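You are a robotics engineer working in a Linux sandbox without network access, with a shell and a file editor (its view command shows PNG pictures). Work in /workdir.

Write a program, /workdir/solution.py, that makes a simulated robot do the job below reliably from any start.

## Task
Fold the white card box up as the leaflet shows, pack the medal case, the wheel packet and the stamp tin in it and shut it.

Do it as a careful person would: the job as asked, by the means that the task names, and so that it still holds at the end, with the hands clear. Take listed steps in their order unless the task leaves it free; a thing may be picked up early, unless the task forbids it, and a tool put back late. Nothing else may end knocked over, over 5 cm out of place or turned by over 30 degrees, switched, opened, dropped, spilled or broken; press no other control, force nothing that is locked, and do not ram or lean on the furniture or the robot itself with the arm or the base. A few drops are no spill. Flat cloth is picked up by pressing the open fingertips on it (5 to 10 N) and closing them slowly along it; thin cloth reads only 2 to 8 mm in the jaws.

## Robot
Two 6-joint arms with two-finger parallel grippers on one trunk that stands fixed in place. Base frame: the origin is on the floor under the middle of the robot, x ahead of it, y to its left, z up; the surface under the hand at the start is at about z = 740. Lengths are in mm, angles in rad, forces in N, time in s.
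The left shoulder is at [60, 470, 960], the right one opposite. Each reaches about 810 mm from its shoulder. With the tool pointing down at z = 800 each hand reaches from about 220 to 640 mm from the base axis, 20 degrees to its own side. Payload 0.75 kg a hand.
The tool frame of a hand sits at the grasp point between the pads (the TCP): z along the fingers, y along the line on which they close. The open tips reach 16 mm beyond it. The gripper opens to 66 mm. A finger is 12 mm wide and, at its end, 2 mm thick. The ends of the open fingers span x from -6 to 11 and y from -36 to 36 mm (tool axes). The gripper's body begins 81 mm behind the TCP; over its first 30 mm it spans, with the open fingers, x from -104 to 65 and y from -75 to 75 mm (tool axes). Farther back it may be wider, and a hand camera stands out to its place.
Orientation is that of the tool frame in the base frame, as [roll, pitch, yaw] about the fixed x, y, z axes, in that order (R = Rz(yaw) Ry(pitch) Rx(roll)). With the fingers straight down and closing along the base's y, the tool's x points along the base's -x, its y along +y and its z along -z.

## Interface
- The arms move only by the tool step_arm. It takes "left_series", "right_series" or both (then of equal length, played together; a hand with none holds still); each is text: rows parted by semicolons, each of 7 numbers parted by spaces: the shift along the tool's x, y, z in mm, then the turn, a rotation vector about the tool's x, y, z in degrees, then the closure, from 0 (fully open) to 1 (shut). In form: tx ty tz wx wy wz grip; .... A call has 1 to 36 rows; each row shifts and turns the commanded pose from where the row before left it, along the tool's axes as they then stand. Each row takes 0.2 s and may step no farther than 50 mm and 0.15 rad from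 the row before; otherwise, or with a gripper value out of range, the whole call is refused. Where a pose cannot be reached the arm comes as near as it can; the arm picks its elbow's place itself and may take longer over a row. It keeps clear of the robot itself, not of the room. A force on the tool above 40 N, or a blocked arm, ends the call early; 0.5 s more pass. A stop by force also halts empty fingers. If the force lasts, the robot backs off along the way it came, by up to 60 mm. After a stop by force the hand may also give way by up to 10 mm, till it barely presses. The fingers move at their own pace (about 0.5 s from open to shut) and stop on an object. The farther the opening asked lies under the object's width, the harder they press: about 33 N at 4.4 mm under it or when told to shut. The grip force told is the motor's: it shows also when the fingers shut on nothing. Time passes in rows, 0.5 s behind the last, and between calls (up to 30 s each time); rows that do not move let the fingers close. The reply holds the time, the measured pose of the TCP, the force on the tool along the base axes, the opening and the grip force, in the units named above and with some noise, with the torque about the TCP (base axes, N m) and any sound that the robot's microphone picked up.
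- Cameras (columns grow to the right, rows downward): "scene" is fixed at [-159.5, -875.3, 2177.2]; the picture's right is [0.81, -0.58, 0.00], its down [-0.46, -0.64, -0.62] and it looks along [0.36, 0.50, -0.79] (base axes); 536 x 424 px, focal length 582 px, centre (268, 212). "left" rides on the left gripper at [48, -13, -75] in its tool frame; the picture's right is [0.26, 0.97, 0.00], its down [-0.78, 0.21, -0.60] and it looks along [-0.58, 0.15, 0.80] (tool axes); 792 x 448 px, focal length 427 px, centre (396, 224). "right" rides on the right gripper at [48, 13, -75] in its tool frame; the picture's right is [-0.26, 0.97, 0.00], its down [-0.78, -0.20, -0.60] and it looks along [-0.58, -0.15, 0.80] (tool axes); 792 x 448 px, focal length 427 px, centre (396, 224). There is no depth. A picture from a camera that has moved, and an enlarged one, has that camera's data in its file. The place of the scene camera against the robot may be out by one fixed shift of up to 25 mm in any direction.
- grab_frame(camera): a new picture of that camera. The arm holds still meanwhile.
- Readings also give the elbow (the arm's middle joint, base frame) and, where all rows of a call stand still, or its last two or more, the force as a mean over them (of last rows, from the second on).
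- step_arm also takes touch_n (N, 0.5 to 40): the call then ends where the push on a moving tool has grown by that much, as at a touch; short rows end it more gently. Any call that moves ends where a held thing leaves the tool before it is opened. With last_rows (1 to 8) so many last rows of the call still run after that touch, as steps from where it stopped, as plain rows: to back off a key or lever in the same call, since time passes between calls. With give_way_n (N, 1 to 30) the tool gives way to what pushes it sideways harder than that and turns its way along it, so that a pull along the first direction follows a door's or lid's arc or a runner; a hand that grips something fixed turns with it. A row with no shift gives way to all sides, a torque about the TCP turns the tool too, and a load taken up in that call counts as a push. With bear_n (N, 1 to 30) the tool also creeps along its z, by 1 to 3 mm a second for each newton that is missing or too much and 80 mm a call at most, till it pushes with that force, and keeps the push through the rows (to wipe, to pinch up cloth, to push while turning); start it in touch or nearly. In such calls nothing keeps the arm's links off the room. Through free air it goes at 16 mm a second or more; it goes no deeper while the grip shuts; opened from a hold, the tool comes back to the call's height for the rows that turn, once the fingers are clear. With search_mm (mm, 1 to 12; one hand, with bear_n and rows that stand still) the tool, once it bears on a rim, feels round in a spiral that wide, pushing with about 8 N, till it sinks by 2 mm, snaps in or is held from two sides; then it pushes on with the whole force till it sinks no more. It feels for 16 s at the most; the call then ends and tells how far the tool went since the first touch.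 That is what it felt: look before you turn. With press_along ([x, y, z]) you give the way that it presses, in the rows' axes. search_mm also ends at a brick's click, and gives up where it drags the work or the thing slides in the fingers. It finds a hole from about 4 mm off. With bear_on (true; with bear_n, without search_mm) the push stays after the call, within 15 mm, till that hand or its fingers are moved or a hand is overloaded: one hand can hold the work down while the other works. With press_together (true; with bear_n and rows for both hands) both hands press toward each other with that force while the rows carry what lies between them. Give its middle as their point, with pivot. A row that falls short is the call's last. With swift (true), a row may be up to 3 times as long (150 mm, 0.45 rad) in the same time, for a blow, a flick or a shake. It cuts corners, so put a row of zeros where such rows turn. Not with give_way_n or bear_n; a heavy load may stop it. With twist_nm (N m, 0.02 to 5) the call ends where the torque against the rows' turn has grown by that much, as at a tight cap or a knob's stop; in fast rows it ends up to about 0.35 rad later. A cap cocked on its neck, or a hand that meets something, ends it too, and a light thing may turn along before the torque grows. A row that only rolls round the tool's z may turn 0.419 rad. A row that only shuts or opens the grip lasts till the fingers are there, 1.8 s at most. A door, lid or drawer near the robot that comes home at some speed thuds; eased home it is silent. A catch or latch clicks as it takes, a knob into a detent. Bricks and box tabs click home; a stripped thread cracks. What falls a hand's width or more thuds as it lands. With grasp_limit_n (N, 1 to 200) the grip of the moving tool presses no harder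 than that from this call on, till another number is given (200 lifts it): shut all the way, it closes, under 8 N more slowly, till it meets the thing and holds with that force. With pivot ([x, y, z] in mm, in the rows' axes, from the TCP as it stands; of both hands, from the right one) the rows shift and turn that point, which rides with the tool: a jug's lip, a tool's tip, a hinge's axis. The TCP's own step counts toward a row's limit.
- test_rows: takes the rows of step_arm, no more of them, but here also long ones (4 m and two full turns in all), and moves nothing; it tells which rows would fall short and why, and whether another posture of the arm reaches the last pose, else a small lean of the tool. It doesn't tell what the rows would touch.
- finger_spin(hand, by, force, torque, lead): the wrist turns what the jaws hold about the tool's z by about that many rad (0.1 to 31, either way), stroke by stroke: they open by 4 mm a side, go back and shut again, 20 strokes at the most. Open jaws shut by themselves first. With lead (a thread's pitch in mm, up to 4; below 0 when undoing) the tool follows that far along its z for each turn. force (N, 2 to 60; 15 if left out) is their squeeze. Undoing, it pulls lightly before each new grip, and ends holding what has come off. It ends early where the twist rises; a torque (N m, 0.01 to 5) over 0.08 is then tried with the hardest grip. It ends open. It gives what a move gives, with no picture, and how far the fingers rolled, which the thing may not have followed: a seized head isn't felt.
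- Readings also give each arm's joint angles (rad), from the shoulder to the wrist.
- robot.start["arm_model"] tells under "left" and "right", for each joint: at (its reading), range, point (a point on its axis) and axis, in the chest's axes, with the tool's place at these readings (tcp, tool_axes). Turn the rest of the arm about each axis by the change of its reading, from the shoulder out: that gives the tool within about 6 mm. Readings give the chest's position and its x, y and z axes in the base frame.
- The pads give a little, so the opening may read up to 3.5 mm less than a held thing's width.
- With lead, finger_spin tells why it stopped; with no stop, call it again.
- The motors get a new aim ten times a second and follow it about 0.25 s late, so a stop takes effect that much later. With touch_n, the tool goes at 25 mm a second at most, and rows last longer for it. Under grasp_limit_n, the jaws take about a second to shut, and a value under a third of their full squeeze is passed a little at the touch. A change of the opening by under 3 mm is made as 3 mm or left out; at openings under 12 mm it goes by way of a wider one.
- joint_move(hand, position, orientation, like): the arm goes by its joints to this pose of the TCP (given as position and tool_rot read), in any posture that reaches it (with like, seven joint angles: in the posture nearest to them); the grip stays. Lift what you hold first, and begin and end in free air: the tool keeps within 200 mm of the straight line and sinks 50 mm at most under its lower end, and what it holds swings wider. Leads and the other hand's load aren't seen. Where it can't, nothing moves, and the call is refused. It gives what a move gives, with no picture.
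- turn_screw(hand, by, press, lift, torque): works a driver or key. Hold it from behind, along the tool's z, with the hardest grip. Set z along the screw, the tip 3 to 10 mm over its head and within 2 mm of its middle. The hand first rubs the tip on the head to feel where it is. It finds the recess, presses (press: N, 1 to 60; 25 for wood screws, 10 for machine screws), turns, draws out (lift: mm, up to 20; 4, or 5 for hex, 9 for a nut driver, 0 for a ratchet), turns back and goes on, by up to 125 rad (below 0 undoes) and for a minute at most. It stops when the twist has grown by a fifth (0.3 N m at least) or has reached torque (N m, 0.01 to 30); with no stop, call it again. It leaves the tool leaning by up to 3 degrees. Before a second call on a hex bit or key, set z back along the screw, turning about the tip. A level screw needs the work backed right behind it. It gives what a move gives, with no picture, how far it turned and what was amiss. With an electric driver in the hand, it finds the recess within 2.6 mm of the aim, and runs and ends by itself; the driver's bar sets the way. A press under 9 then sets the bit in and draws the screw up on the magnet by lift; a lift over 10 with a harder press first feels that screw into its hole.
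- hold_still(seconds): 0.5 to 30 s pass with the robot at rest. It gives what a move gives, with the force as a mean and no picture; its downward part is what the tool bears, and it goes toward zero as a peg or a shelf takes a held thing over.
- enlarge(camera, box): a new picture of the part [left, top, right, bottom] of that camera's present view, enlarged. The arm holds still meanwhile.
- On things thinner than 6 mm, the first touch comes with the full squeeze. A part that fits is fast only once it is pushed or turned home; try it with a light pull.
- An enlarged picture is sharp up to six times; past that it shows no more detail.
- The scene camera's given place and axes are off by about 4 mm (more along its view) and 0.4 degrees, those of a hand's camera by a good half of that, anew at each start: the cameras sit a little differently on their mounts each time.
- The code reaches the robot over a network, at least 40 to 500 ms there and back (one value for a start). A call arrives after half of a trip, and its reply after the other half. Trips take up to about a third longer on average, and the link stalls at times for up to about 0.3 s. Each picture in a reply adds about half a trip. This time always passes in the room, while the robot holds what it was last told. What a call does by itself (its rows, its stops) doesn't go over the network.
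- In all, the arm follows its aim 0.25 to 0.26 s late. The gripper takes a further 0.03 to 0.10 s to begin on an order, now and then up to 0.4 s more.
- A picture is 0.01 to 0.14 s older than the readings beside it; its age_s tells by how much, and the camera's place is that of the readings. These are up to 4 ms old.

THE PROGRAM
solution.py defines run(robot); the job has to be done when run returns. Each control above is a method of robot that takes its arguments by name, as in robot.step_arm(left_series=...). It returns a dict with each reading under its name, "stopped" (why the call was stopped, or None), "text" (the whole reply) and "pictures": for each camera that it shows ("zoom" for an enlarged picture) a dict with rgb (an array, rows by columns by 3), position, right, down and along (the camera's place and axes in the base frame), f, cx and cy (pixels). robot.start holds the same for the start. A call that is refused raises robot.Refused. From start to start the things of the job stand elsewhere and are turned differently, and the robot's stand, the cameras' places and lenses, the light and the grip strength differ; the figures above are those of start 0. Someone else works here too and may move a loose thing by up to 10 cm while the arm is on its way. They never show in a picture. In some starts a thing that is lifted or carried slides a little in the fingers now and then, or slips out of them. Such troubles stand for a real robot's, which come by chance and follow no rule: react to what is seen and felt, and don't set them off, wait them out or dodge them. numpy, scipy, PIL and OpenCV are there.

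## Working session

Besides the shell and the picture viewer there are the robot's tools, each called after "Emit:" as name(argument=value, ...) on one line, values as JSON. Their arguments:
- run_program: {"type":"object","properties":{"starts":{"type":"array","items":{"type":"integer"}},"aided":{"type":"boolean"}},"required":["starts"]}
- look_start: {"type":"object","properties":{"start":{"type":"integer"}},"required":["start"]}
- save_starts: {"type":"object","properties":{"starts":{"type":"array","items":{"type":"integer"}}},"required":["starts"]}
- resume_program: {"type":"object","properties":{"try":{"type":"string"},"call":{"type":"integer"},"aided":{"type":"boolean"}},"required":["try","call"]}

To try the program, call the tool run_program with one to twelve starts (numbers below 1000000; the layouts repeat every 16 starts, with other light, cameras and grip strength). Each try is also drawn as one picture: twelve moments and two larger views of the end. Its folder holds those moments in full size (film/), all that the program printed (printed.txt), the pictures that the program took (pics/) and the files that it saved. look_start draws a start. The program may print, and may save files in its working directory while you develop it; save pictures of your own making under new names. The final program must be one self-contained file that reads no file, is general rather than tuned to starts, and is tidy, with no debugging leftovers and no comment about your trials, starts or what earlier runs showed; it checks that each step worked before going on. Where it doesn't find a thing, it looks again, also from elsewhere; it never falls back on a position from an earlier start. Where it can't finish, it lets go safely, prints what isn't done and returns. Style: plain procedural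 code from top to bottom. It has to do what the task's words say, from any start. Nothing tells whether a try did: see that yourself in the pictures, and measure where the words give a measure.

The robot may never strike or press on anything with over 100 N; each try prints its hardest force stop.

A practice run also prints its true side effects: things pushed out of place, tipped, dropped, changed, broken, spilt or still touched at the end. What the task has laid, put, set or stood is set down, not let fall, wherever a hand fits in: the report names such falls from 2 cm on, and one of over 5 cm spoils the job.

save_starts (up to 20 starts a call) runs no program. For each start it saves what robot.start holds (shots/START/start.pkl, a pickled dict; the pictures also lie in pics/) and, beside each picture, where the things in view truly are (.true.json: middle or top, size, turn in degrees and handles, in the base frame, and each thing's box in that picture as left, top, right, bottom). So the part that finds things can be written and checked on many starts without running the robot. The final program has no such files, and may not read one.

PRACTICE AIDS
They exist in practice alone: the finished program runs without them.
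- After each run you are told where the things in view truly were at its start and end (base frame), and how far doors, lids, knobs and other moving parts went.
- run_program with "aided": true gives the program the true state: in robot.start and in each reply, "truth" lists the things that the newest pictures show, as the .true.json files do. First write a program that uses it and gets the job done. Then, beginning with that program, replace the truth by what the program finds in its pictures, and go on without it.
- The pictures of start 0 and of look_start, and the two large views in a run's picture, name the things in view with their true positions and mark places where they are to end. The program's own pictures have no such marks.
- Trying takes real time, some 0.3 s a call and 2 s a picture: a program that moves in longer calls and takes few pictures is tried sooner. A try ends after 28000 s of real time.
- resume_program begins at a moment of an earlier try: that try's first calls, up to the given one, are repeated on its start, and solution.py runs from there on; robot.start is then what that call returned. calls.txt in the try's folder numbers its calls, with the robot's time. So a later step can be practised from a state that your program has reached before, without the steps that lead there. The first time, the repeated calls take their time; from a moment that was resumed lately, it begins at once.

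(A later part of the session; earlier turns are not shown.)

```bash
cd /workdir; for r in 035 036 037; do echo ---- $r; cat runs/${r}_start15/printed.txt; done; awk '/^STATE=/{f=1;next} f' runs/036_start15/solution.py | grep -n "N=\|both\|for a"; cat runs/031_start15/printed.txt
```

```text
---- 035
8.187772553655321 [ 0. 60.  0.] [-0.   -0.64 -0.77]
  dn [-1.5  0.   1.7] in [-5.6 26.   2.6] 10:-0/-0/0 25:-0/-0/0 40:-0/-0/0 rest 0/-0/0 (array([413.,  -5.]), 17.0)
   20:1/1/1 [ 1.5 -8.5 -3.4] 40:-0/1/1 [-1.2  9.9 -0.1] 65:-0/1/1 [-3.  11.8  0.3] 90:-0/1/1 [-4.7 13.1  2.3] 115:-0/1/1 [-4.9 10.7 -1.3] 140:-0/1/1 [-5.2  7.  -4.1] 165:-0/1/1 [-2.2  0.1 -4.5] rest -0/1/1 80/76/84/86 (array([413.,  -5.]), 17.0)
saved a 621.8
---- 036
8.187772553655321 [ 0. 60.  0.] [-0.   -0.64 -0.77]
  dn [-2.3 -0.9 -1.1] op 29.8 in [-0.8 -5.2 -0.8] un [ 0.3 -4.9 -0.5] 10:1/1/0 25:4/7/6 40:7/11/10 rest 0/-0/0 (array([414.,  -5.]), 17.0)
   20:0/-0/0 [-2.2 10.7 -0.4] 40:0/-0/0 [-1.2  9.5  1.8] 65:0/-0/0 [-2.4 10.6  1.3] 90:0/-0/0 [-3.7 12.5  0.7] 115:0/-0/0 [-3.9  9.7 -0.7] 140:0/-0/0 [-4.   6.  -2.3] 165:0/-0/0 [-2.5 -0.8 -4.1] rest 0/-0/0 80/76/84/86 (array([414.,  -5.]), 17.0)
saved a 624.2
---- 037
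7.715021859978247 [ 0. 60.  0.] [-0.   -0.64 -0.77]
  dn [-2.8 -1.  -0.9] op 29.8 in [-1.6  0.5 -0.7] un [-1.2  0.3 -0.7] 10:2/1/1 25:5/6/5 40:8/8/7 55:11/13/12 70:9/29/14 85:11/52/13 rest -0/13/-2 (array([414.,  -5.]), 17.0)
   40:2/31/3 [ 4.2 -1.3  0.4] 65:3/46/8 [ 4.7 -3.6  0.9] 90:11/60/11 [ 3.4 -3.   2.3] 115:7/91/11 [ 3.7 -3.8  0.7] 140:3/121/10 [ 3.8 -4.4 -0.7] 165:-0/148/10 [ 3.6 -4.6 -0.2] rest 1/72/1 80/76/84/86 (array([414.,  -5.]), 17.0)
saved a 631.1
3:    load(robot); P,H='right','left'; n=-Y; op=30; c=vec(0,-133,1.5); L=49.8; N=8
19:    both(6,**{H:[hold(12)],P:[flat(10,12)]}); trim(H,P)
20:    both(3,**{H:[hold(),hold(3,Hf)],P:[flat(10,0),flat(10,0,0,9)]}); o='  dn %s'%err(P)
22:    both(3,**{H:[hold(3,Hf,6)],P:[flat(0,0,12,7)]}); o+=' in %s'%err(P); take_view(P)
23:    both(3,**{H:[hold(3,Hf,N*.5)],P:[flat(0,0,N,4),flat(0,0,N,0)]}); o+=' un %s'%err(P)
24:    for a in(10,25,40):
26:    both(3,**{H:[hold(3,Hf)],P:[arc(a,0,0),flat(6,28),flat(6,4)]})
29:    for a in(20,40,65,90,115,140,165):
31:    move(P,*[arc2(a,0) for a in(165,140,115,90,70)],flat(-10,45),flat(-10,90),step=4)
side- cost 7.0 right 20 [ 0.1   0.   -0.99] [45. 55.  0.] [-0.32 -0.56 -0.77]
  err [ 1.  -0.5  1. ] [-0.6 -0.4 -0.4]
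  err [ 1.3 -2.2  1.5] [0.1 0.6 0.7]
  dn [-1.8 -0.9 -0.7] in [ 2.7 -1.9 -0.5] un [ 2.9 -1.9 -0.4] 8:2.8 16:7.5 24:15.0 32:22.2 40:30.6 rest 9.6 (array([419.,  15.]), 21.0)
   20:15.1 [ 3.1 -2.8  1. ] 35:28.9 [ 1.9 -2.6  0.1] 50:52.2 [ 5.6 -1.   4.4] 65:76.3 [12.3 -1.2  7.5] 80:87.0 [ 8.9 -1.2  4.8] 95:101.7 [ 8.  -1.6  3.6] 110:115.6 [ 7.9 -3.1  1.4] 125:129.0 [ 6.7 -4.9 -0.2] 135:137.1 [ 5.6 -5.5 -0.7] rest 73.6 (array([419.,  15.]), 21.0)
  box [418.  16.] 21 front ear-=-1
saved a 189.0
side+ cost 4.5 left -45 [-0.09 -0.45 -0.89] [-45.  30.   0.] [ 0.64  0.   -0.77]
  err [ 1.6 -0.6  1.2] [-3.5  3.2 -3.6]
  err [ 1.8 -0.1  2.4] [-1.7 -0.2 -1.4]
  dn [ 2.  -1.5  1. ] in [-2.7  2.1  1.1] un [-2.7  2.4  1.3] 8:2.9 16:9.3 24:16.4 32:25.1 40:32.6 rest 10.1 (array([416.,  18.]), 22.0)
   20:15.1 [-2.4 -0.7  1.2] 35:29.3 [-0.8 -0.7  0.8] 50:42.2 [ 1.4 -0.8  0. ] 65:58.3 [ 1.6 -1.1  1.9] 80:93.4 [-13.3  -5.   -1.4] 95:121.9 [-19.5  -4.1  -6. ] 110:134.3 [-18.4  -2.9  -6.4] 125:136.5 [-10.3  -2.6  -3.1] 135:139.6 [-6.6 -2.8 -0.8] rest 78.2 (array([416.,  18.]), 22.0)
  box [415.  17.] 22 front ear-=-1
saved b 255.6
```

```bash
cd /workdir/dev; python3 - <<'E'
s=open('x_lib.py').read()
s=s.replace("op=30; L=49.8; N=8;","op=30; L=49.8; N=13;")
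s=s.replace("""    move(P,*[arc(a,N-a/25,min(a*.15,3)) for a in(10,25,40,55,70,85)],step=3); o+=' '+ff(*W); a=85""","""    for a in(10,25,40,55,70,85): move(P,arc(a,N-a/10,min(a*.15,3)),step=3); o+=' %s'%ff(*W)""")
open('x_lib.py','w').write(s)
E
cat x_lib.py > x1.py; cat >> x1.py <<'E'
def run(robot):
    load(robot)
    precrease(); save('b')
    raise_front(); save('c'); snap(110,(0,-60,0))
E
./mk.sh x1.py 043 a; python3 dry.py
```

```text
dry ok 67.0resume 043_start15 ['166', '553.6', 's', 'step_arm'] 553.6
```

Emit:
resume_program(try="043_start15", call=166, aided=true)

```text
start 15: the program ran to its end; ended at 629 s after 28 calls; force stops 0; side effects: sale box is still touched; sale box front is still touched; picture: runs/044_start15/film.png
truly, at the start (base frame, mm): white card box middle [417.0, 15.0, 741.0], turned 21.0 degrees; medal case middle [570.0, -329.0, 750.0], turned -107.0 degrees; white card box inside top [416.0, 17.0, 743.0], turned 21.0 degrees; wheel packet middle [283.0, 394.0, 750.0], turned -119.0 degrees; stamp tin middle [459.0, -278.0, 749.0], turned -36.0 degrees; white card box back wall middle [379.0, 114.0, 741.0], turned to -0.0 degrees (shut 90.0, open 0.0); white card box left back ear middle [276.0, 73.0, 741.0], turned to 0.0 degrees (shut 90.0, open 0.0); white card box left front ear middle [353.0, -125.0, 741.0], turned to -0.0 degrees (shut 90.0, open 0.0); white card box lid middle [342.0, 207.0, 741.0], turned to 0.0 degrees (shut 90.0, open 0.0); white card box left lid wing middle [248.0, 174.0, 741.0], turned to 0.0 degrees (shut 90.0, open 0.0); white card box left side middle [314.0, -25.0, 741.0], turned to 0.0 degrees (shut 90.0, open 0.0); white card box front wall middle [455.0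, -83.0, 741.0], turned to -0.0 degrees (shut 90.0, open 0.0); white card box right back ear middle [482.0, 153.0, 741.0], turned to 0.0 degrees (shut 90.0, open 0.0); white card box wall top middle [465.0, -109.0, 741.0], turned to -0.0 degrees (shut 90.0, open 0.0); white card box inner wall middle [475.0, -134.0, 741.0], turned to 0.0 degrees (shut 90.0, open 0.0); white card box right lid wing middle [435.0, 247.0, 741.0], turned to 0.0 degrees (shut 90.0, open 0.0)
truly, at the end (base frame, mm): white card box middle [415.0, -5.0, 744.0], turned 18.0 degrees; medal case middle [570.0, -329.0, 750.0], turned -107.0 degrees; white card box inside top [414.0, -3.0, 746.0], turned 18.0 degrees; wheel packet middle [283.0, 394.0, 750.0], turned -119.0 degrees; stamp tin middle [459.0, -278.0, 749.0], turned -36.0 degrees; white card box inner wall middle [430.0, -54.0, 810.0], turned to 0.3 degrees (shut 90.0, open 0.0); white card box wall top middle [438.0, -77.0, 797.0], turned to 58.2 degrees (shut 90.0, open 0.0); white card box back wall middle [383.0, 96.0, 741.0], turned to 2.1 degrees (shut 90.0, open 0.0); white card box front wall middle [439.0, -81.0, 772.0], turned to 91.3 degrees (shut 90.0, open 0.0); white card box left front ear middle [371.0, -89.0, 778.0], turned to 110.0 degrees (shut 90.0, open 0.0); white card box right front ear middle [497.0, -50.0, 777.0], turned to 107.6 degrees (shut 90.0, open 0.0); white card box right back ear middle [476.0, 125.0, 763.0], turned to -10.8 degrees (shut 90.0, open 0.0); white card box left back ear middle [290.0, 67.0, 762.0], turned to -8.9 degrees (shut 90.0, open 0.0); white card box right side middle [503.0, 24.0, 768.0], turned to 76.3 degrees (shut 90.0, open 0.0); white card box left side middle [326.0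, -32.0, 768.0], turned to 73.8 degrees (shut 90.0, open 0.0); white card box lid middle [353.0, 192.0, 741.0], turned to -0.0 degrees (shut 90.0, open 0.0)
truly, parts that move: white card box back wall turns from 90 (shut) to 0 (open) degrees: -0 at the start, -0 to 2.7 on the way, 2.1 at the end; white card box left back ear turns from 90 (shut) to 0 (open) degrees: 0 at the start, -9.5 to 0 on the way, -8.9 at the end; white card box left front ear turns from 90 (shut) to 0 (open) degrees: -0 at the start, -9.5 to 118.9 on the way, 110 at the end; white card box lid turns from 90 (shut) to 0 (open) degrees: 0 at the start, 0 to 0 on the way, -0 at the end; white card box left lid wing turns from 90 (shut) to 0 (open) degrees: 0 at the start, 0 to 0 on the way, 0 at the end; white card box left side turns from 90 (shut) to 0 (open) degrees: 0 at the start, 0 to 80.6 on the way, 73.8 at the end; white card box front wall turns from 90 (shut) to 0 (open) degrees: -0 at the start, -0 to 91.3 on the way, 91.3 at the end; white card box right back ear turns from 90 (shut) to 0 (open) degrees: 0 at the start, -10.8 to 0 on the way, -10.8 at the end
  dn [-3.3 -0.6 -1. ] in [-1.7  1.3 -0.6] un [-1.6  1.6 -0.5] 3/0/-0 4/6/5 6/9/9 8/13/12 2/32/15 -0/58/15 rest -0/14/-2 -0/151/9 [ 2.7 -4.3 -2.3] rest 1/72/1 82/78/62/61 (array([414.,  -4.]), 17.0)
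saved b 609.0
dn [ 3.6 -0.1 -1.1] in [ 0.4  1.1 -0.7] 2/72/1 28/72/1
 35:30/72/1,77/76/64/62 50:41/72/1,75/72/70/68 65:63/72/1,74/72/80/79 80:79/64/1,74/72/93/96 92:91/58/0,76/74/107/110 (array([415.,  -5.]), 18.0)
saved c 628.0
```

```bash
cd /workdir/dev; cat >> x_lib.py <<'E'
def press_ears(P='right'):
    opts=[(abs(t)*.05,axes(lean(t,Y),r*X)) for t in(0,15,30) for r in(1,-1)]
    def pose(T,z,f=0): return at(vec(0,-81,z)-3.5*T[:,0],T,66,-f*UP)
    cost,T,_=choose(P,opts,lambda T:[(pose(T,40),[]),(pose(T,100),[])]); print(cost,T[:,2],T[:,1])
    go(P,pose(T,110)); move(P,pose(T,62)); trim(P)
    move(P,pose(T,38),pose(T,38,5),step=3); print(ff(*E),err(P)); move(P,pose(T,110)); print(ff(*E))
def tuck(psi,f,r=38):
    a=np.radians(psi); y,z=-74.7+r*np.cos(a)+1.5*np.sin(a),49.5-r*np.sin(a)+1.5*np.cos(a)
    t=np.radians(np.interp(psi,(-30,0,30,70),(38,18,5,-3))); op=(y+83)/np.cos(t)
    return low(-83,z-op*np.sin(t),np.degrees(t),op,np.interp(psi,(0,60),(5,1)),-f)
E
cat x_lib.py > x1.py; cat >> x1.py <<'E'
def run(robot):
    load(robot); P,H='right','left'; front_hold(H,P); state['folds'].update(top=72)
    if np.abs(hold()[1]-pose_aimed(H)[1]).max()>.1: print('grip differs')
    press_ears(); go(P,low(-160,110,6,66))
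    raise_front(); save('c'); snap(110,(0,-60,0))
    move(P,low(-82,44,45,66,5),tuck(-30,0),tuck(-15,1),step=3); print(ff(*W),ff(*E),err(P))
    for psi in(0,15,30,45):
        move(P,tuck(psi,4),step=3); print(psi,ff(*W),ff(*E),err(P),opn(P))
    save('d')
    for op in(24,16,8,0):
        move(P,low(-83,20,-2,op,1,-2),step=3); print(op,ff(*W),ff(*E),err(P),opn(P))
    still(1); print(ff(*W),opn(P)); take_view(P); save('e')
E
./mk.sh x1.py 037 a; python3 dry.py
```

```text
dry ok 42.400000000000006resume 037_start15 ['197', '631.1', 's', 'step_arm'] 631.1
```

Emit:
resume_program(try="037_start15", call=197, aided=true)

```text
start 15: the program ran to its end; ended at 682 s after 26 calls; force stops 0; side effects: sale box is still touched; sale box inner is still touched; picture: runs/045_start15/film.png
truly, at the start (base frame, mm): white card box middle [417.0, 15.0, 741.0], turned 21.0 degrees; medal case middle [570.0, -329.0, 750.0], turned -107.0 degrees; white card box inside top [416.0, 17.0, 743.0], turned 21.0 degrees; wheel packet middle [283.0, 394.0, 750.0], turned -119.0 degrees; stamp tin middle [459.0, -278.0, 749.0], turned -36.0 degrees; white card box back wall middle [379.0, 114.0, 741.0], turned to -0.0 degrees (shut 90.0, open 0.0); white card box left back ear middle [276.0, 73.0, 741.0], turned to 0.0 degrees (shut 90.0, open 0.0); white card box left front ear middle [353.0, -125.0, 741.0], turned to -0.0 degrees (shut 90.0, open 0.0); white card box lid middle [342.0, 207.0, 741.0], turned to 0.0 degrees (shut 90.0, open 0.0); white card box left lid wing middle [248.0, 174.0, 741.0], turned to 0.0 degrees (shut 90.0, open 0.0); white card box left side middle [314.0, -25.0, 741.0], turned to 0.0 degrees (shut 90.0, open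 0.0); white card box front wall middle [455.0, -83.0, 741.0], turned to -0.0 degrees (shut 90.0, open 0.0); white card box right back ear middle [482.0, 153.0, 741.0], turned to 0.0 degrees (shut 90.0, open 0.0); white card box wall top middle [465.0, -109.0, 741.0], turned to -0.0 degrees (shut 90.0, open 0.0); white card box inner wall middle [475.0, -134.0, 741.0], turned to 0.0 degrees (shut 90.0, open 0.0); white card box right lid wing middle [435.0, 247.0, 741.0], turned to 0.0 degrees (shut 90.0, open 0.0)
truly, at the end (base frame, mm): white card box middle [415.0, -4.0, 741.0], turned 18.0 degrees; medal case middle [570.0, -329.0, 750.0], turned -107.0 degrees; white card box inside top [415.0, -2.0, 743.0], turned 18.0 degrees; wheel packet middle [283.0, 394.0, 750.0], turned -119.0 degrees; stamp tin middle [459.0, -278.0, 749.0], turned -36.0 degrees; white card box inner wall middle [437.0, -69.0, 791.0], turned to -3.3 degrees (shut 90.0, open 0.0); white card box back wall middle [382.0, 97.0, 741.0], turned to 0.0 degrees (shut 90.0, open 0.0); white card box wall top middle [445.0, -95.0, 786.0], turned to 105.7 degrees (shut 90.0, open 0.0); white card box front wall middle [444.0, -90.0, 764.0], turned to 68.1 degrees (shut 90.0, open 0.0); white card box right front ear middle [494.0, -61.0, 765.0], turned to 88.6 degrees (shut 90.0, open 0.0); white card box left front ear middle [384.0, -93.0, 766.0], turned to 96.1 degrees (shut 90.0, open 0.0); white card box right back ear middle [470.0, 124.0, 765.0], turned to -11.0 degrees (shut 90.0, open 0.0); white card box left back ear middle [296.0, 68.0, 765.0], turned to -9.5 degrees (shut 90.0, open 0.0); white card box right side middle [497.0, 23.0, 766.0], turned to 90.5 degrees (shut 90.0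, open 0.0); white card box left side middle [333.0, -31.0, 766.0], turned to 89.0 degrees (shut 90.0, open 0.0); white card box lid middle [351.0, 193.0, 741.0], turned to -0.0 degrees (shut 90.0, open 0.0)
truly, parts that move: white card box back wall turns from 90 (shut) to 0 (open) degrees: -0 at the start, -0 to -0 on the way, 0 at the end; white card box left back ear turns from 90 (shut) to 0 (open) degrees: 0 at the start, -9.6 to 0 on the way, -9.5 at the end; white card box left front ear turns from 90 (shut) to 0 (open) degrees: -0 at the start, -0 to 121.3 on the way, 96.1 at the end; white card box lid turns from 90 (shut) to 0 (open) degrees: 0 at the start, 0 to 0 on the way, -0 at the end; white card box left lid wing turns from 90 (shut) to 0 (open) degrees: 0 at the start, 0 to 0 on the way, 0 at the end; white card box left side turns from 90 (shut) to 0 (open) degrees: 0 at the start, 0 to 89 on the way, 89 at the end; white card box front wall turns from 90 (shut) to 0 (open) degrees: -0 at the start, -0 to 92.6 on the way, 68.1 at the end; white card box right back ear turns from 90 (shut) to 0 (open) degrees: 0 at the start, -11 to 0 on the way, -11 at the end
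0.3172174002533666 [ 0.  0. -1.] [-1. -0.  0.]
83/79/90/89 [0.6 5.6 5.7]
82/74/84/83
dn [ 2.3 -0.2 -1.1] in [ 1.2  1.1 -0.5] 2/72/1 26/72/1
 35:31/72/1,82/74/84/83 50:44/72/1,82/74/84/83 65:74/72/1,82/74/86/91 80:90/65/1,82/76/102/112 92:92/64/1,83/76/110/115 (array([415.,  -4.]), 18.0)
saved c 664.8
92/70/-2 84/78/105/115 [ 2.7 11.2 16.6]
0 92/73/-2 84/79/106/116 [ 2.9 10.7 17.1] 47.6/0N
15 92/75/-3 84/80/106/117 [ 3.  12.3 20.8] 47.8/0N
30 92/78/-3 85/81/107/118 [ 3.  11.7 23.9] 42.8/3N
45 91/80/-3 86/83/107/119 [ 3.4 14.6 29.5] 42.2/18N
saved d 674.1
24 91/87/-5 87/85/108/121 [ 3.4 21.  30.9] 41.6/28N
16 81/99/-8 89/87/96/110 [ 4.1 18.2 30.5] 37.6/30N
8 70/106/-5 90/88/89/100 [ 4.5 18.2 30.3] 27.8/30N
0 69/106/-4 90/89/89/98 [ 4.5 21.2 30. ] 27.8/30N
68/106/-3 27.8/30N
saved e 681.8
```

```bash
cd /workdir/dev; cat >> x_lib.py <<'E'
def tuck(psi,z0,f,fy,r=33):
    a=np.radians(psi); y,z=-74.7+r*np.cos(a)+1.5*np.sin(a),49.5-r*np.sin(a)+1.5*np.cos(a)
    return low(-83,z0,np.degrees(np.arctan2(z-z0,y+83)),np.hypot(z-z0,y+83),fy,-f)
E
cat x_lib.py > x1.py; cat >> x1.py <<'E'
def run(robot):
    load(robot); P,H='right','left'
    move(P,low(-83,36,48,66,3),low(-83,27,52,66,3),step=3); print(ff(*W),ff(*E),err(P))
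    for psi,z0,f in((-25,26,0),(-10,26,2),(5,25,4),(20,24,6),(35,23,8),(48,22,8)):
        move(P,tuck(psi,z0,f,4),step=3); print(psi,ff(*W),ff(*E),err(P),opn(P),boxF(P))
    save('d'); p=tuck(48,22,8,4)
    move(P,(p[0],p[1],14,p[3])); still(1); print(ff(*W),ff(*E),err(P),opn(P),boxF(P))
    move(P,low(-83,18,0,14,1,-4),step=3); print(ff(*W),ff(*E),err(P),opn(P))
    p=low(-83,18,0,14,1,-4); move(P,(p[0],p[1],0,p[3]))
    still(1); print(ff(*W),err(P),opn(P)); take_view(P); save('e')
E
./mk.sh x1.py 045 c; python3 dry.py
```

```text
dry ok 14.099999999999998resume 045_start15 ['211', '664.8', 's', 'step_arm'] 664.8
```

Emit:
resume_program(try="045_start15", call=211, aided=true)

```text
start 15: the program ran to its end; ended at 685 s after 13 calls; force stops 0; side effects: sale box is still touched; sale box inner is still touched; picture: runs/046_start15/film.png
truly, at the start (base frame, mm): white card box middle [417.0, 15.0, 741.0], turned 21.0 degrees; medal case middle [570.0, -329.0, 750.0], turned -107.0 degrees; white card box inside top [416.0, 17.0, 743.0], turned 21.0 degrees; wheel packet middle [283.0, 394.0, 750.0], turned -119.0 degrees; stamp tin middle [459.0, -278.0, 749.0], turned -36.0 degrees; white card box back wall middle [379.0, 114.0, 741.0], turned to -0.0 degrees (shut 90.0, open 0.0); white card box left back ear middle [276.0, 73.0, 741.0], turned to 0.0 degrees (shut 90.0, open 0.0); white card box left front ear middle [353.0, -125.0, 741.0], turned to -0.0 degrees (shut 90.0, open 0.0); white card box lid middle [342.0, 207.0, 741.0], turned to 0.0 degrees (shut 90.0, open 0.0); white card box left lid wing middle [248.0, 174.0, 741.0], turned to 0.0 degrees (shut 90.0, open 0.0); white card box left side middle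 [314.0, -25.0, 741.0], turned to 0.0 degrees (shut 90.0, open 0.0); white card box front wall middle [455.0, -83.0, 741.0], turned to -0.0 degrees (shut 90.0, open 0.0); white card box right back ear middle [482.0, 153.0, 741.0], turned to 0.0 degrees (shut 90.0, open 0.0); white card box wall top middle [465.0, -109.0, 741.0], turned to -0.0 degrees (shut 90.0, open 0.0); white card box inner wall middle [475.0, -134.0, 741.0], turned to 0.0 degrees (shut 90.0, open 0.0); white card box right lid wing middle [435.0, 247.0, 741.0], turned to 0.0 degrees (shut 90.0, open 0.0)
truly, at the end (base frame, mm): white card box middle [415.0, -4.0, 741.0], turned 18.0 degrees; medal case middle [570.0, -329.0, 750.0], turned -107.0 degrees; white card box inside top [415.0, -2.0, 743.0], turned 18.0 degrees; wheel packet middle [283.0, 394.0, 750.0], turned -119.0 degrees; stamp tin middle [459.0, -278.0, 749.0], turned -36.0 degrees; white card box inner wall middle [438.0, -72.0, 767.0], turned to 6.2 degrees (shut 90.0, open 0.0); white card box front wall middle [443.0, -87.0, 765.0], turned to 75.1 degrees (shut 90.0, open 0.0); white card box wall top middle [444.0, -90.0, 786.0], turned to 143.7 degrees (shut 90.0, open 0.0); white card box back wall middle [383.0, 97.0, 741.0], turned to 0.0 degrees (shut 90.0, open 0.0); white card box left front ear middle [347.0, -80.0, 767.0], turned to 160.1 degrees (shut 90.0, open 0.0); white card box right front ear middle [514.0, -25.0, 767.0], turned to 161.1 degrees (shut 90.0, open 0.0); white card box right back ear middle [477.0, 127.0, 762.0], turned to -7.4 degrees (shut 90.0, open 0.0); white card box left back ear middle [287.0, 65.0, 761.0], turned to -6.2 degrees (shut 90.0, open 0.0); white card box left side middle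 [322.0, -34.0, 763.0], turned to 61.8 degrees (shut 90.0, open 0.0); white card box right side middle [507.0, 26.0, 764.0], turned to 66.2 degrees (shut 90.0, open 0.0); white card box lid middle [351.0, 192.0, 742.0], turned to -0.0 degrees (shut 90.0, open 0.0)
truly, parts that move: white card box back wall turns from 90 (shut) to 0 (open) degrees: -0 at the start, -0 to -0 on the way, 0 at the end; white card box left back ear turns from 90 (shut) to 0 (open) degrees: 0 at the start, -9.6 to 0 on the way, -6.2 at the end; white card box left front ear turns from 90 (shut) to 0 (open) degrees: -0 at the start, -0 to 171.4 on the way, 160.1 at the end; white card box lid turns from 90 (shut) to 0 (open) degrees: 0 at the start, 0 to 0 on the way, -0 at the end; white card box left lid wing turns from 90 (shut) to 0 (open) degrees: 0 at the start, 0 to 0 on the way, 0 at the end; white card box left side turns from 90 (shut) to 0 (open) degrees: 0 at the start, 0 to 78.6 on the way, 61.8 at the end; white card box front wall turns from 90 (shut) to 0 (open) degrees: -0 at the start, -0 to 115.6 on the way, 75.1 at the end; white card box right back ear turns from 90 (shut) to 0 (open) degrees: 0 at the start, -11 to 0 on the way, -7.4 at the end
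97/70/-1 79/77/144/132 [ 2.7  7.7 23.6]
-25 99/70/-1 77/76/143/139 [ 2.3 10.5 25.1] 53.6/0N [-15  -9  17]
-10 101/70/-1 75/75/146/146 [ 2.6 11.8 24.5] 49.2/0N [-9 -7 17]
5 101/69/-2 74/74/147/147 [ 2.6 13.1 25.3] 46.8/0N [-9 -7 22]
20 103/69/-4 72/72/150/150 [ 2.5 14.8 26.2] 43.2/0N [-16 -10  28]
35 109/88/-3 65/64/163/163 [ 2.6 19.4 24.1] 35.6/0N [-11  -7  27]
48 112/89/-3 60/60/163/163 [ 2.5 23.  24. ] 31.8/0N [-12  -5  25]
saved d 677.4
116/114/-2 55/55/172/171 [ 2.6 20.4 15.5] 13.0/0N [ 8  5 20]
115/114/-3 55/55/172/171 [ 2.3 28.3 20.9] 12.4/0N
75/144/6 [-1.2 12.5  1.9] 0.0/22N
saved e 684.5
```

```bash
cd /workdir/dev; cat >> x_lib.py <<'E'
def stiffness(hand,q):
    tips=[p+TIP*R[:,2] for p,R in (forward(hand,q+d) for d in np.vstack([np.zeros(6),1e-4*np.eye(6)]))]
    J=(np.array(tips[1:])-tips[0])/1e-4
    return np.linalg.inv(J.T@(J/STIFFNESS[:,None]))
def miss(hand):
    (p,R),(pa,Ra)=pose_now(hand),pose_aimed(hand); return pa+TIP*Ra[:,2]-p-TIP*R[:,2]
def follow(hand,poses,limit=8,gain=.7,extra=NO_PUSH,log=None):
    for p,R,op,push in poses:
        move(hand,(p,R,op,push+extra),step=3)
        if log: print('   ',log(),err(hand),np.round(rot_z(-state['box'][2])@(push+extra),1))
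        extra=extra+gain*stiffness(hand,state['aim'][hand])@miss(hand); extra=extra*min(1,limit/(np.linalg.norm(extra)+1e-9))
    return extra
def pinch_side(P,s,y=-30):
    opts=[(abs(t)*.05,(t,r)) for t in range(-30,31,10) for r in(1,-1)]
    def pose(o,z,op,tilt=0):
        Q=rot_y(np.radians(-s*tilt)); return at(vec(86.6*s,y,1.5)+Q@vec(0,0,z),Q@axes(lean(o[0],Y),o[1]*X),op)
    cost,o,_=choose(P,opts,lambda o:[(pose(o,25,30),[]),(pose(o,90,30),[])]); print(cost,o)
    go(P,pose(o,100,36,-6)); move(P,pose(o,60,36,-6)); trim(P)
    move(P,pose(o,24,36,-6),pose(o,24,16,0),pose(o,24,0,6),step=4); still(.5); print(ff(*E),err(P),opn(P))
    move(P,pose(o,24,30,0),pose(o,100,30,0),step=6); print(ff(*E))
def raise_front(P='right',H='left',Hf=16):
    L=49.5
    def arc(a,r,f,t): p,rad,i=out(-81.5,a,r); return pad_at(p,tool(45),Y,66,-f*rad+t*i)
    go(P,low(-175,90,45,66)); move(P,low(-175,70,45,66),low(-142,30,45,66),low(-142,8,45,66)); trim(P)
    move(P,low(-142,1.4,45,66),low(-142,1.4,45,66,0,-8),step=3); o='dn %s'%err(P)
    both(3,**{H:[hold(3,Hf,6)],P:[low(-131,1.4,45,66,12,-6)]}); o+=' in %s %s'%(err(P),ff(*W))
    move(P,low(-131,1.4,45,66,12,0),*[arc(a,L,12-a/5,4) for a in(10,20,30)],step=3); print(o,ff(*W)); o=''
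    return follow(P,[arc(a,r,0,3) for a,r in((35,40),(45,37),(55,37),(65,37),(75,36),(83,33),(90,30))],log=lambda:ff(*W)+' '+ff(*E))
E
cat x_lib.py > x1.py; cat >> x1.py <<'E'
def run(robot):
    load(robot); P,H='right','left'; front_hold(H,P); state['folds'].update(top=72)
    pinch_side(P,1); pinch_side(P,-1); save('a')
    e=raise_front(); save('c')
    log=lambda:ff(*W)+' '+ff(*E)+' '+opn(P)
    e=follow(P,[low(-83,27,52,66,3)]+[tuck(psi,z0,0,3) for psi,z0 in((-25,26),(-10,26),(5,25),(20,24),(35,23),(48,22))],12,extra=e,log=log)
    save('d'); p=tuck(48,22,0,3)
    move(P,(p[0],p[1],14,p[3]+e)); still(1); print(ff(*W),ff(*E),err(P),opn(P),boxF(P))
    move(P,low(-83,18,0,14,1,-4),step=3); print(ff(*W),ff(*E),err(P),opn(P))
    p=low(-83,18,0,14,1,-4); move(P,(p[0],p[1],0,p[3]))
    still(1); print(ff(*W),err(P),opn(P)); take_view(P); save('e')
E
./mk.sh x1.py 037 a; python3 dry.py
```

```text
23.439119694601544 (30, -1)

    pinch_side(P,1); pinch_side(P,-1); save('a')
    ~~~~~~~~~~^^^^^
  File "/workdir/solution.py", line 975, in pinch_side
    go(P,pose(o,100,36,-6)); move(P,pose(o,60,36,-6)); trim(P)
    ~~^^^^^^^^^^^^^^^^^^^^^
  File "/workdir/solution.py", line 840, in go
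    q=inverse(hand,pose[0],pose[1]); assert q is not None,('unreachable',hand,pose[0])
                                            ^^^^^^^^^^^^^
AssertionError: ('unreachable', 'right', array([519.22, -18.11, 854.73]))
resume 037_start15 ['197', '631.1', 's', 'step_arm'] 631.1
```

Emit:
resume_program(try="037_start15", call=197, aided=true)

```text
start 15: the program crashed; ended at 631 s after 0 calls; force stops 0; side effects: sale box is still touched; picture: runs/047_start15/film.png
truly, at the start (base frame, mm): white card box middle [417.0, 15.0, 741.0], turned 21.0 degrees; medal case middle [570.0, -329.0, 750.0], turned -107.0 degrees; white card box inside top [416.0, 17.0, 743.0], turned 21.0 degrees; wheel packet middle [283.0, 394.0, 750.0], turned -119.0 degrees; stamp tin middle [459.0, -278.0, 749.0], turned -36.0 degrees; white card box back wall middle [379.0, 114.0, 741.0], turned to -0.0 degrees (shut 90.0, open 0.0); white card box left back ear middle [276.0, 73.0, 741.0], turned to 0.0 degrees (shut 90.0, open 0.0); white card box left front ear middle [353.0, -125.0, 741.0], turned to -0.0 degrees (shut 90.0, open 0.0); white card box lid middle [342.0, 207.0, 741.0], turned to 0.0 degrees (shut 90.0, open 0.0); white card box left lid wing middle [248.0, 174.0, 741.0], turned to 0.0 degrees (shut 90.0, open 0.0); white card box left side middle [314.0, -25.0, 741.0], turned to 0.0 degrees (shut 90.0, open 0.0); white card box front wall middle [455.0, -83.0, 741.0], turned to -0.0 degrees (shut 90.0, open 0.0); white card box right back ear middle [482.0, 153.0, 741.0], turned to 0.0 degrees (shut 90.0, open 0.0); white card box wall top middle [465.0, -109.0, 741.0], turned to -0.0 degrees (shut 90.0, open 0.0); white card box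 inner wall middle [475.0, -134.0, 741.0], turned to 0.0 degrees (shut 90.0, open 0.0); white card box right lid wing middle [435.0, 247.0, 741.0], turned to 0.0 degrees (shut 90.0, open 0.0)
truly, at the end (base frame, mm): white card box middle [414.0, -5.0, 741.0], turned 17.0 degrees; medal case middle [570.0, -329.0, 750.0], turned -107.0 degrees; white card box inside top [413.0, -3.0, 743.0], turned 17.0 degrees; wheel packet middle [283.0, 394.0, 750.0], turned -119.0 degrees; stamp tin middle [459.0, -278.0, 749.0], turned -36.0 degrees; white card box back wall middle [382.0, 96.0, 741.0], turned to 0.0 degrees (shut 90.0, open 0.0); white card box inner wall middle [454.0, -137.0, 771.0], turned to 0.8 degrees (shut 90.0, open 0.0); white card box right back ear middle [474.0, 124.0, 764.0], turned to -11.0 degrees (shut 90.0, open 0.0); white card box left back ear middle [290.0, 67.0, 764.0], turned to -9.6 degrees (shut 90.0, open 0.0); white card box wall top middle [452.0, -129.0, 746.0], turned to 72.3 degrees (shut 90.0, open 0.0); white card box right side middle [500.0, 22.0, 765.0], turned to 80.3 degrees (shut 90.0, open 0.0); white card box left side middle [325.0, -32.0, 765.0], turned to 76.2 degrees (shut 90.0, open 0.0); white card box front wall middle [445.0, -106.0, 742.0], turned to 0.8 degrees (shut 90.0, open 0.0); white card box right front ear middle [497.0, -64.0, 770.0], turned to 84.5 degrees (shut 90.0, open 0.0); white card box left front ear middle [376.0, -100.0, 772.0], turned to 86.0 degrees (shut 90.0, open 0.0); white card box lid middle [353.0, 192.0, 741.0], turned to -0.0 degrees (shut 90.0, open 0.0)
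truly, parts that move: white card box back wall turns from 90 (shut) to 0 (open) degrees: -0 at the start, -0 to -0 on the way, 0 at the end; white card box left back ear turns from 90 (shut) to 0 (open) degrees: 0 at the start, -9.6 to 0 on the way, -9.6 at the end; white card box left front ear turns from 90 (shut) to 0 (open) degrees: -0 at the start, -0 to 86 on the way, 86 at the end; white card box lid turns from 90 (shut) to 0 (open) degrees: 0 at the start, 0 to 0 on the way, -0 at the end; white card box left lid wing turns from 90 (shut) to 0 (open) degrees: 0 at the start, 0 to 0 on the way, 0 at the end; white card box left side turns from 90 (shut) to 0 (open) degrees: 0 at the start, 0 to 76.2 on the way, 76.2 at the end; white card box front wall turns from 90 (shut) to 0 (open) degrees: -0 at the start, -0 to 0.8 on the way, 0.8 at the end; white card box right back ear turns from 90 (shut) to 0 (open) degrees: 0 at the start, -11 to 0 on the way, -11 at the end
23.439119694601544 (30, -1)
Traceback (most recent call last):
  File "solution.py", line 988, in run
    pinch_side(P,1); pinch_side(P,-1); save('a')
    ~~~~~~~~~~^^^^^
  File "solution.py", line 975, in pinch_side
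    go(P,pose(o,100,36,-6)); move(P,pose(o,60,36,-6)); trim(P)
    ~~^^^^^^^^^^^^^^^^^^^^^
  File "solution.py", line 840, in go
    q=inverse(hand,pose[0],pose[1]); assert q is not None,('unreachable',hand,pose[0])
                                            ^^^^^^^^^^^^^
AssertionError: ('unreachable', 'right', array([519.22, -18.11, 854.73]))
```

```bash
cd /workdir/dev; cat x_lib.py > x1.py; cat >> x1.py <<'E'
def run(robot):
    load(robot); P,H='right','left'; front_hold(H,P); state['folds'].update(top=72)
    move(H,hold(),hold(100)); cheat()
    for s,n in((1,'side+'),(-1,'side-')):
        over(n,[96],[(126*s,y) for y in(-40,0,40)],[vec(-x*s,y,0) for x in(45,15) for y in(-30,0,55)],3,low=68)
    front_hold(H,P); go(H,hold(90)); move(H,hold(12)); trim(H); move(H,hold(),hold(3,16),step=3); save('a')
    e=raise_front(); save('c')
    log=lambda:ff(*W)+' '+ff(*E)+' '+opn(P)
    e=follow(P,[low(-83,27,52,66,3)]+[tuck(psi,z0,0,3) for psi,z0 in((-25,26),(-10,26),(5,25),(20,24),(35,23),(48,22))],12,extra=e,log=log)
    save('d'); p=tuck(48,22,0,3)
    move(P,(p[0],p[1],14,p[3]+e)); still(1); print(ff(*W),ff(*E),err(P),opn(P),boxF(P))
    move(P,low(-83,18,0,14,1,-4),step=3); print(ff(*W),ff(*E),err(P),opn(P))
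    p=low(-83,18,0,14,1,-4); move(P,(p[0],p[1],0,p[3]))
    still(1); print(ff(*W),err(P),opn(P)); take_view(P); save('e')
E
./mk.sh x1.py 037 a; python3 dry.py
```

```text
dry ok 117.79999999999997resume 037_start15 ['197', '631.1', 's', 'step_arm'] 631.1
```

Emit:
resume_program(try="037_start15", call=197, aided=true)

```text
start 15: the program ran to its end; ended at 771 s after 53 calls; force stops 0; side effects: sale box is still touched; sale box roll is still touched; picture: runs/048_start15/film.png
truly, at the start (base frame, mm): white card box middle [417.0, 15.0, 741.0], turned 21.0 degrees; medal case middle [570.0, -329.0, 750.0], turned -107.0 degrees; white card box inside top [416.0, 17.0, 743.0], turned 21.0 degrees; wheel packet middle [283.0, 394.0, 750.0], turned -119.0 degrees; stamp tin middle [459.0, -278.0, 749.0], turned -36.0 degrees; white card box back wall middle [379.0, 114.0, 741.0], turned to -0.0 degrees (shut 90.0, open 0.0); white card box left back ear middle [276.0, 73.0, 741.0], turned to 0.0 degrees (shut 90.0, open 0.0); white card box left front ear middle [353.0, -125.0, 741.0], turned to -0.0 degrees (shut 90.0, open 0.0); white card box lid middle [342.0, 207.0, 741.0], turned to 0.0 degrees (shut 90.0, open 0.0); white card box left lid wing middle [248.0, 174.0, 741.0], turned to 0.0 degrees (shut 90.0, open 0.0); white card box left side middle [314.0, -25.0, 741.0], turned to 0.0 degrees (shut 90.0, open 0.0); white card box front wall middle [455.0, -83.0, 741.0], turned to -0.0 degrees (shut 90.0, open 0.0); white card box right back ear middle [482.0, 153.0, 741.0], turned to 0.0 degrees (shut 90.0, open 0.0); white card box wall top middle [465.0, -109.0, 741.0], turned to -0.0 degrees (shut 90.0, open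 0.0); white card box inner wall middle [475.0, -134.0, 741.0], turned to 0.0 degrees (shut 90.0, open 0.0); white card box right lid wing middle [435.0, 247.0, 741.0], turned to 0.0 degrees (shut 90.0, open 0.0)
truly, at the end (base frame, mm): white card box middle [418.0, -5.0, 741.0], turned 19.0 degrees; medal case middle [570.0, -329.0, 750.0], turned -107.0 degrees; white card box inside top [417.0, -3.0, 743.0], turned 19.0 degrees; wheel packet middle [283.0, 394.0, 750.0], turned -119.0 degrees; stamp tin middle [459.0, -278.0, 749.0], turned -36.0 degrees; white card box wall top middle [434.0, -51.0, 779.0], turned to 71.5 degrees (shut 90.0, open 0.0); white card box inner wall middle [425.0, -27.0, 770.0], turned to -1.0 degrees (shut 90.0, open 0.0); white card box back wall middle [384.0, 96.0, 742.0], turned to 0.0 degrees (shut 90.0, open 0.0); white card box front wall middle [439.0, -68.0, 761.0], turned to 127.2 degrees (shut 90.0, open 0.0); white card box left front ear middle [341.0, -84.0, 765.0], turned to 157.7 degrees (shut 90.0, open 0.0); white card box right front ear middle [528.0, -22.0, 765.0], turned to 157.7 degrees (shut 90.0, open 0.0); white card box right back ear middle [485.0, 129.0, 755.0], turned to -3.3 degrees (shut 90.0, open 0.0); white card box left back ear middle [284.0, 61.0, 755.0], turned to -3.3 degrees (shut 90.0, open 0.0); white card box left side middle [318.0, -38.0, 756.0], turned to 38.1 degrees (shut 90.0, open 0.0); white card box right side middle [518.0, 29.0, 756.0], turned to 38.2 degrees (shut 90.0, open 0.0); white card box lid middle [352.0, 191.0, 742.0], turned to -0.0 degrees (shut 90.0, open 0.0)
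truly, parts that move: white card box back wall turns from 90 (shut) to 0 (open) degrees: -0 at the start, -0 to 0.1 on the way, 0 at the end; white card box left back ear turns from 90 (shut) to 0 (open) degrees: 0 at the start, -9.6 to 0 on the way, -3.3 at the end; white card box left front ear turns from 90 (shut) to 0 (open) degrees: -0 at the start, -0 to 158.6 on the way, 157.7 at the end; white card box lid turns from 90 (shut) to 0 (open) degrees: 0 at the start, -0.1 to 0 on the way, -0 at the end; white card box left lid wing turns from 90 (shut) to 0 (open) degrees: 0 at the start, 0 to 0 on the way, 0 at the end; white card box left side turns from 90 (shut) to 0 (open) degrees: 0 at the start, 0 to 92 on the way, 38.1 at the end; white card box front wall turns from 90 (shut) to 0 (open) degrees: -0 at the start, -0 to 127.2 on the way, 127.2 at the end; white card box right back ear turns from 90 (shut) to 0 (open) degrees: 0 at the start, -11 to 0 on the way, -3.3 at the end
  (side+~67)  box [414.  -9.] 16 back ear+=-11 back ear-=-10 front ear+=84 front ear-=86 side+=80 side-=76 top=72
side+ cost 6.4 left (126, 40) [ 0.13 -0.22 -0.97] [-45.  55.   0.] [ 0.42  0.   -0.91] 1.9
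   85:92/? 90:92/? 96:92/? rest 86/? (array([413.,  -4.]), 17.0)
  (side+~74)  box [414.  -9.] 16 back ear+=-11 back ear-=-10 front ear+=84 front ear-=86 side+=86 side-=76 top=72
side- cost 5.2 right (-126, 0) [ 0.68  0.   -0.73] [45.  0.  0.] [ 0.21 -0.37 -0.91] 2.6
   82:88/? 89:92/? 96:92/? rest 81/? (array([413.,  -4.]), 17.0)
  (side+~74)  box [414.  -9.] 16 back ear+=-11 back ear-=-10 front ear+=84 front ear-=86 side+=85 side-=81 top=72
saved a 730.2
dn [ 0.7 -0.3 -1.3] in [-0.1 -0.5 -0.6] 2/72/1 25/72/1
    27/72/1 85/81/84/86 [  2.5 -11.7  -1.4] [0.  1.7 2.5]
    27/72/1 85/81/84/86 [  5.3 -17.4  -5. ] [2.3 5.8 0.9]
    68/72/1 85/81/86/86 [ 5.6  1.8 14.5] [3.2 9.8 1.3]
    83/71/1 84/81/88/96 [ 4.3  8.1 14.7] [ 2.8  8.2 -3.8]
    87/69/1 84/81/94/101 [ 4.6  5.2 13.1] [ 1.5  5.7 -6.6]
    92/67/1 84/82/116/108 [ 5.3  4.  14.8] [ 0.7  4.3 -7.5]
    93/67/1 84/82/123/110 [ 6.   0.3 17. ] [ 0.5  3.8 -7.9]
saved c 752.7
    101/66/0 73/73/148/146 63.2/0N [ 5.5  6.8 20.9] [ 1.4  4.5 -7.7]
    103/65/0 71/71/149/149 55.6/0N [ 5.2 10.1 23.1] [  1.7   4.2 -11.8]
    106/64/0 67/67/151/150 50.4/0N [ 5.2 11.3 21.9] [  1.7   3.6 -11.9]
    107/64/0 66/65/151/150 45.8/0N [ 4.7 11.9 22.2] [  1.6   3.1 -11.9]
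    109/64/0 63/63/152/151 41.2/0N [ 5.1 13.5 22.7] [  2.    3.1 -11.8]
    111/64/0 60/59/152/152 37.0/0N [ 4.9 16.2 23.2] [  2.    2.9 -11.8]
    114/63/0 56/55/155/154 32.8/0N [ 4.6 19.6 23.3] [  1.9   2.5 -11.8]
saved d 763.3
124/63/0 42/42/158/157 [ 4.2 16.8 17.5] 12.8/0N [-3 -1 24]
125/63/0 38/38/153/153 [ 0.7 26.4 22.4] 12.8/0N
127/72/-1 [ 2.3 23.  21.5] 0.0/23N
saved e 770.8
```

```bash
cd /workdir/dev; cat >> x_lib.py <<'E'
def raise_front(P='right',H='left',Hf=16):
    L=49.5; log=lambda:ff(*W)+' '+ff(*E)
    def arc(a,r,f,t,tl=45): p,rad,i=out(-81.5,a,r); return pad_at(p,tool(tl),Y,66,-f*rad+t*i)
    go(P,low(-175,90,45,66)); move(P,low(-175,70,45,66),low(-142,30,45,66),low(-142,8,45,66)); trim(P)
    move(P,low(-142,1.4,45,66),low(-142,1.4,45,66,0,-8),step=3); o='dn %s'%err(P)
    both(3,**{H:[hold(3,Hf,6)],P:[low(-131,1.4,45,66,12,-6)]}); o+=' in %s %s'%(err(P),ff(*W))
    move(P,low(-131,1.4,45,66,12,0),*[arc(a,L,12-a/5,4) for a in(10,20,30)],step=3); print(o,ff(*W)); o=''
    move(P,*[arc(a,L,12-a/6,4) for a in(40,50,60,68)],step=3); print(log(),err(P))
    both(4,**{H:[hold(3,Hf,2)],P:[arc(68,L,0,0),arc(50,L+3,0,0),low(-135,35,45,66),low(-130,22,50,66)]}); print(log(),err(P)); trim(P); save('b')
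    return follow(P,[arc(a,r,0,(a-30)/20,50) for a,r in((35,37),(45,37),(55,37),(65,37),(75,37),(83,35),(89,32))],gain=.5,log=log)
E
cat x_lib.py > x1.py; cat >> x1.py <<'E'
def run(robot):
    load(robot); P,H='right','left'
    e=raise_front(); save('c')
    log=lambda:ff(*W)+' '+ff(*E)+' '+opn(P)
    e=follow(P,[low(-83,27,52,66,3)]+[tuck(psi,z0,0,3) for psi,z0 in((-25,26),(-10,26),(5,25),(20,24),(35,23),(48,22))],12,.5,extra=e,log=log)
    save('d'); p=tuck(48,22,0,3)
    move(P,(p[0],p[1],14,p[3]+e)); still(1); print(ff(*W),ff(*E),err(P),opn(P),boxF(P))
    move(P,low(-83,18,0,14,1,-4),step=3); print(ff(*W),ff(*E),err(P),opn(P))
    p=low(-83,18,0,14,1,-4); move(P,(p[0],p[1],0,p[3]))
    still(1); print(ff(*W),err(P),opn(P)); take_view(P); save('e')
E
./mk.sh x1.py 048 a; python3 dry.py
```

```text
dry ok 39.500000000000014resume 048_start15 ['225', '730.2', 's', 'step_arm'] 730.2
```

Emit:
resume_program(try="048_start15", call=225, aided=true)

```text
start 15: the program ran to its end; ended at 779 s after 27 calls; force stops 0; side effects: sale box is still touched; sale box front is still touched; sale box inner is still touched; picture: runs/049_start15/film.png
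truly, at the start (base frame, mm): white card box middle [417.0, 15.0, 741.0], turned 21.0 degrees; medal case middle [570.0, -329.0, 750.0], turned -107.0 degrees; white card box inside top [416.0, 17.0, 743.0], turned 21.0 degrees; wheel packet middle [283.0, 394.0, 750.0], turned -119.0 degrees; stamp tin middle [459.0, -278.0, 749.0], turned -36.0 degrees; white card box back wall middle [379.0, 114.0, 741.0], turned to -0.0 degrees (shut 90.0, open 0.0); white card box left back ear middle [276.0, 73.0, 741.0], turned to 0.0 degrees (shut 90.0, open 0.0); white card box left front ear middle [353.0, -125.0, 741.0], turned to -0.0 degrees (shut 90.0, open 0.0); white card box lid middle [342.0, 207.0, 741.0], turned to 0.0 degrees (shut 90.0, open 0.0); white card box left lid wing middle [248.0, 174.0, 741.0], turned to 0.0 degrees (shut 90.0, open 0.0); white card box left side middle [314.0, -25.0, 741.0], turned to 0.0 degrees (shut 90.0, open 0.0); white card box front wall middle [455.0, -83.0, 741.0], turned to -0.0 degrees (shut 90.0, open 0.0); white card box right back ear middle [482.0, 153.0, 741.0], turned to 0.0 degrees (shut 90.0, open 0.0); white card box wall top middle [465.0, -109.0, 741.0], turned to -0.0 degrees (shut 90.0, open 0.0); white card box inner wall middle [475.0, -134.0, 741.0], turned to 0.0 degrees (shut 90.0, open 0.0); white card box right lid wing middle [435.0, 247.0, 741.0], turned to 0.0 degrees (shut 90.0, open 0.0)
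truly, at the end (base frame, mm): white card box middle [415.0, -5.0, 741.0], turned 17.0 degrees; medal case middle [570.0, -329.0, 750.0], turned -107.0 degrees; white card box inside top [414.0, -4.0, 743.0], turned 17.0 degrees; wheel packet middle [283.0, 394.0, 750.0], turned -119.0 degrees; stamp tin middle [459.0, -278.0, 749.0], turned -36.0 degrees; white card box wall top middle [438.0, -80.0, 789.0], turned to 98.5 degrees (shut 90.0, open 0.0); white card box inner wall middle [435.0, -68.0, 767.0], turned to 58.4 degrees (shut 90.0, open 0.0); white card box front wall middle [439.0, -83.0, 766.0], turned to 89.8 degrees (shut 90.0, open 0.0); white card box back wall middle [383.0, 95.0, 741.0], turned to 0.0 degrees (shut 90.0, open 0.0); white card box right back ear middle [471.0, 122.0, 766.0], turned to -11.0 degrees (shut 90.0, open 0.0); white card box left back ear middle [297.0, 68.0, 766.0], turned to -9.5 degrees (shut 90.0, open 0.0); white card box right side middle [497.0, 20.0, 766.0], turned to 91.0 degrees (shut 90.0, open 0.0); white card box left side middle [333.0, -31.0, 766.0], turned to 90.9 degrees (shut 90.0, open 0.0); white card box lid middle [353.0, 191.0, 742.0], turned to -0.0 degrees (shut 90.0, open 0.0); white card box right lid wing middle [448.0, 224.0, 742.0], turned to 0.0 degrees (shut 90.0, open 0.0); white card box left lid wing middle [256.0, 164.0, 742.0], turned to 0.0 degrees (shut 90.0, open 0.0)
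truly, parts that move: white card box back wall turns from 90 (shut) to 0 (open) degrees: -0 at the start, -0 to 0.5 on the way, 0 at the end; white card box left back ear turns from 90 (shut) to 0 (open) degrees: 0 at the start, -9.6 to 0 on the way, -9.5 at the end; white card box left front ear turns from 90 (shut) to 0 (open) degrees: -0 at the start, -0 to 108.5 on the way, 89.6 at the end; white card box lid turns from 90 (shut) to 0 (open) degrees: 0 at the start, -0.1 to 0 on the way, -0 at the end; white card box left lid wing turns from 90 (shut) to 0 (open) degrees: 0 at the start, 0 to 0 on the way, 0 at the end; white card box left side turns from 90 (shut) to 0 (open) degrees: 0 at the start, 0 to 92 on the way, 90.9 at the end; white card box front wall turns from 90 (shut) to 0 (open) degrees: -0 at the start, -0 to 91.2 on the way, 89.8 at the end; white card box right back ear turns from 90 (shut) to 0 (open) degrees: 0 at the start, -11 to 0 on the way, -11 at the end
dn [ 1.  -0.6 -1.5] in [ 0.7 -0.5 -0.6] 2/72/1 24/72/1
67/72/1 85/81/86/86 [ 1.7 -1.6 -2. ]
32/72/1 85/81/84/86 [-0.6  0.8 -0.8]
saved b 750.3
    35/72/1 85/81/84/86 [ 3.3 -3.8 -1.2] [0.  0.1 0.2]
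    40/72/1 85/81/84/86 [ 2.2 -2.8 -5.1] [-1.1  0.5  1.4]
    56/72/1 85/81/84/86 [ 0.3 -1.4 -2.1] [-3.   0.2  4.1]
    63/72/1 84/81/85/86 [ 0.2 -3.3 -2.6] [-3.3  0.7  4.9]
    74/72/1 84/81/87/86 [-0.2 -2.3 -1.1] [-3.1  1.8  5.4]
    88/68/1 84/81/96/102 [1.1 0.4 4.6] [-2.5  2.9  5.1]
    91/66/1 84/82/100/106 [ 1.9 -1.3  4.8] [-2.   3.7  3.1]
saved c 760.2
    91/66/1 84/82/100/106 66.0/0N [ 0.9 -1.8  1.6] [-1.2  4.6  1.1]
    91/66/1 84/82/100/106 54.8/1N [-0.2 -1.8 -0.6] [-0.6  5.3  0.2]
    91/68/10 85/83/100/107 52.4/1N [ 2.1 -1.6  1.6] [-0.1  5.8  0. ]
    91/80/7 88/87/100/108 48.8/2N [ 2.4 -1.4  2.9] [-0.2  6.  -0.5]
    91/88/11 90/92/100/108 43.6/3N [ 2.6 -1.5  3.9] [-0.1  6.4 -1.6]
    91/87/15 90/92/100/107 41.2/12N [3.4 0.5 9.4] [ 0.2  7.  -3.2]
    91/72/44 90/92/101/104 37.2/15N [3.6 1.4 9.8] [ 1.5  8.  -7.3]
saved d 771.2
90/98/58 91/91/90/90 [ 5.4 -7.4 -1.2] 18.8/27N [ -8 -14  15]
90/98/58 91/91/90/90 [5.1 0.9 4.5] 19.2/28N
90/98/58 [5.1 0.7 4.6] 19.0/27N
saved e 778.5
```

```bash
cd /workdir/dev; cat x_lib.py > x1.py; cat >> x1.py <<'E'
def run(robot):
    load(robot); P,H='right','left'
    def mid(y,z,t,op,fz=0): return at(vec(0,y,z)-3.5*tool(t)[:,0],tool(t),op,fz*UP)
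    def rep(tag): print(tag,ff(*W),ff(*E),np.round(tipb(P),1),opn(P),boxF(P),truth()[0] and truth()[0]['tilt'])
    rep('start')
    for k in range(2):
        move(P,mid(-75,20,0,28),step=3); rep('open')
        move(P,mid(-79,17,-14,30,-2),step=3); rep('back')
        move(P,mid(-79,17,-14,0,-2)); still(.5); rep('shut')
        for t in(-8,-2,4,10):
            move(P,mid(-77+t/4,17,t,0,-2),step=2); rep(t)
    take_view(P); save('e')
E
./mk.sh x1.py 049 e; python3 dry.py
```

```text
dry ok 19.1resume 049_start15 ['251', '778.5', 's', 'hold_still'] 778.5
```

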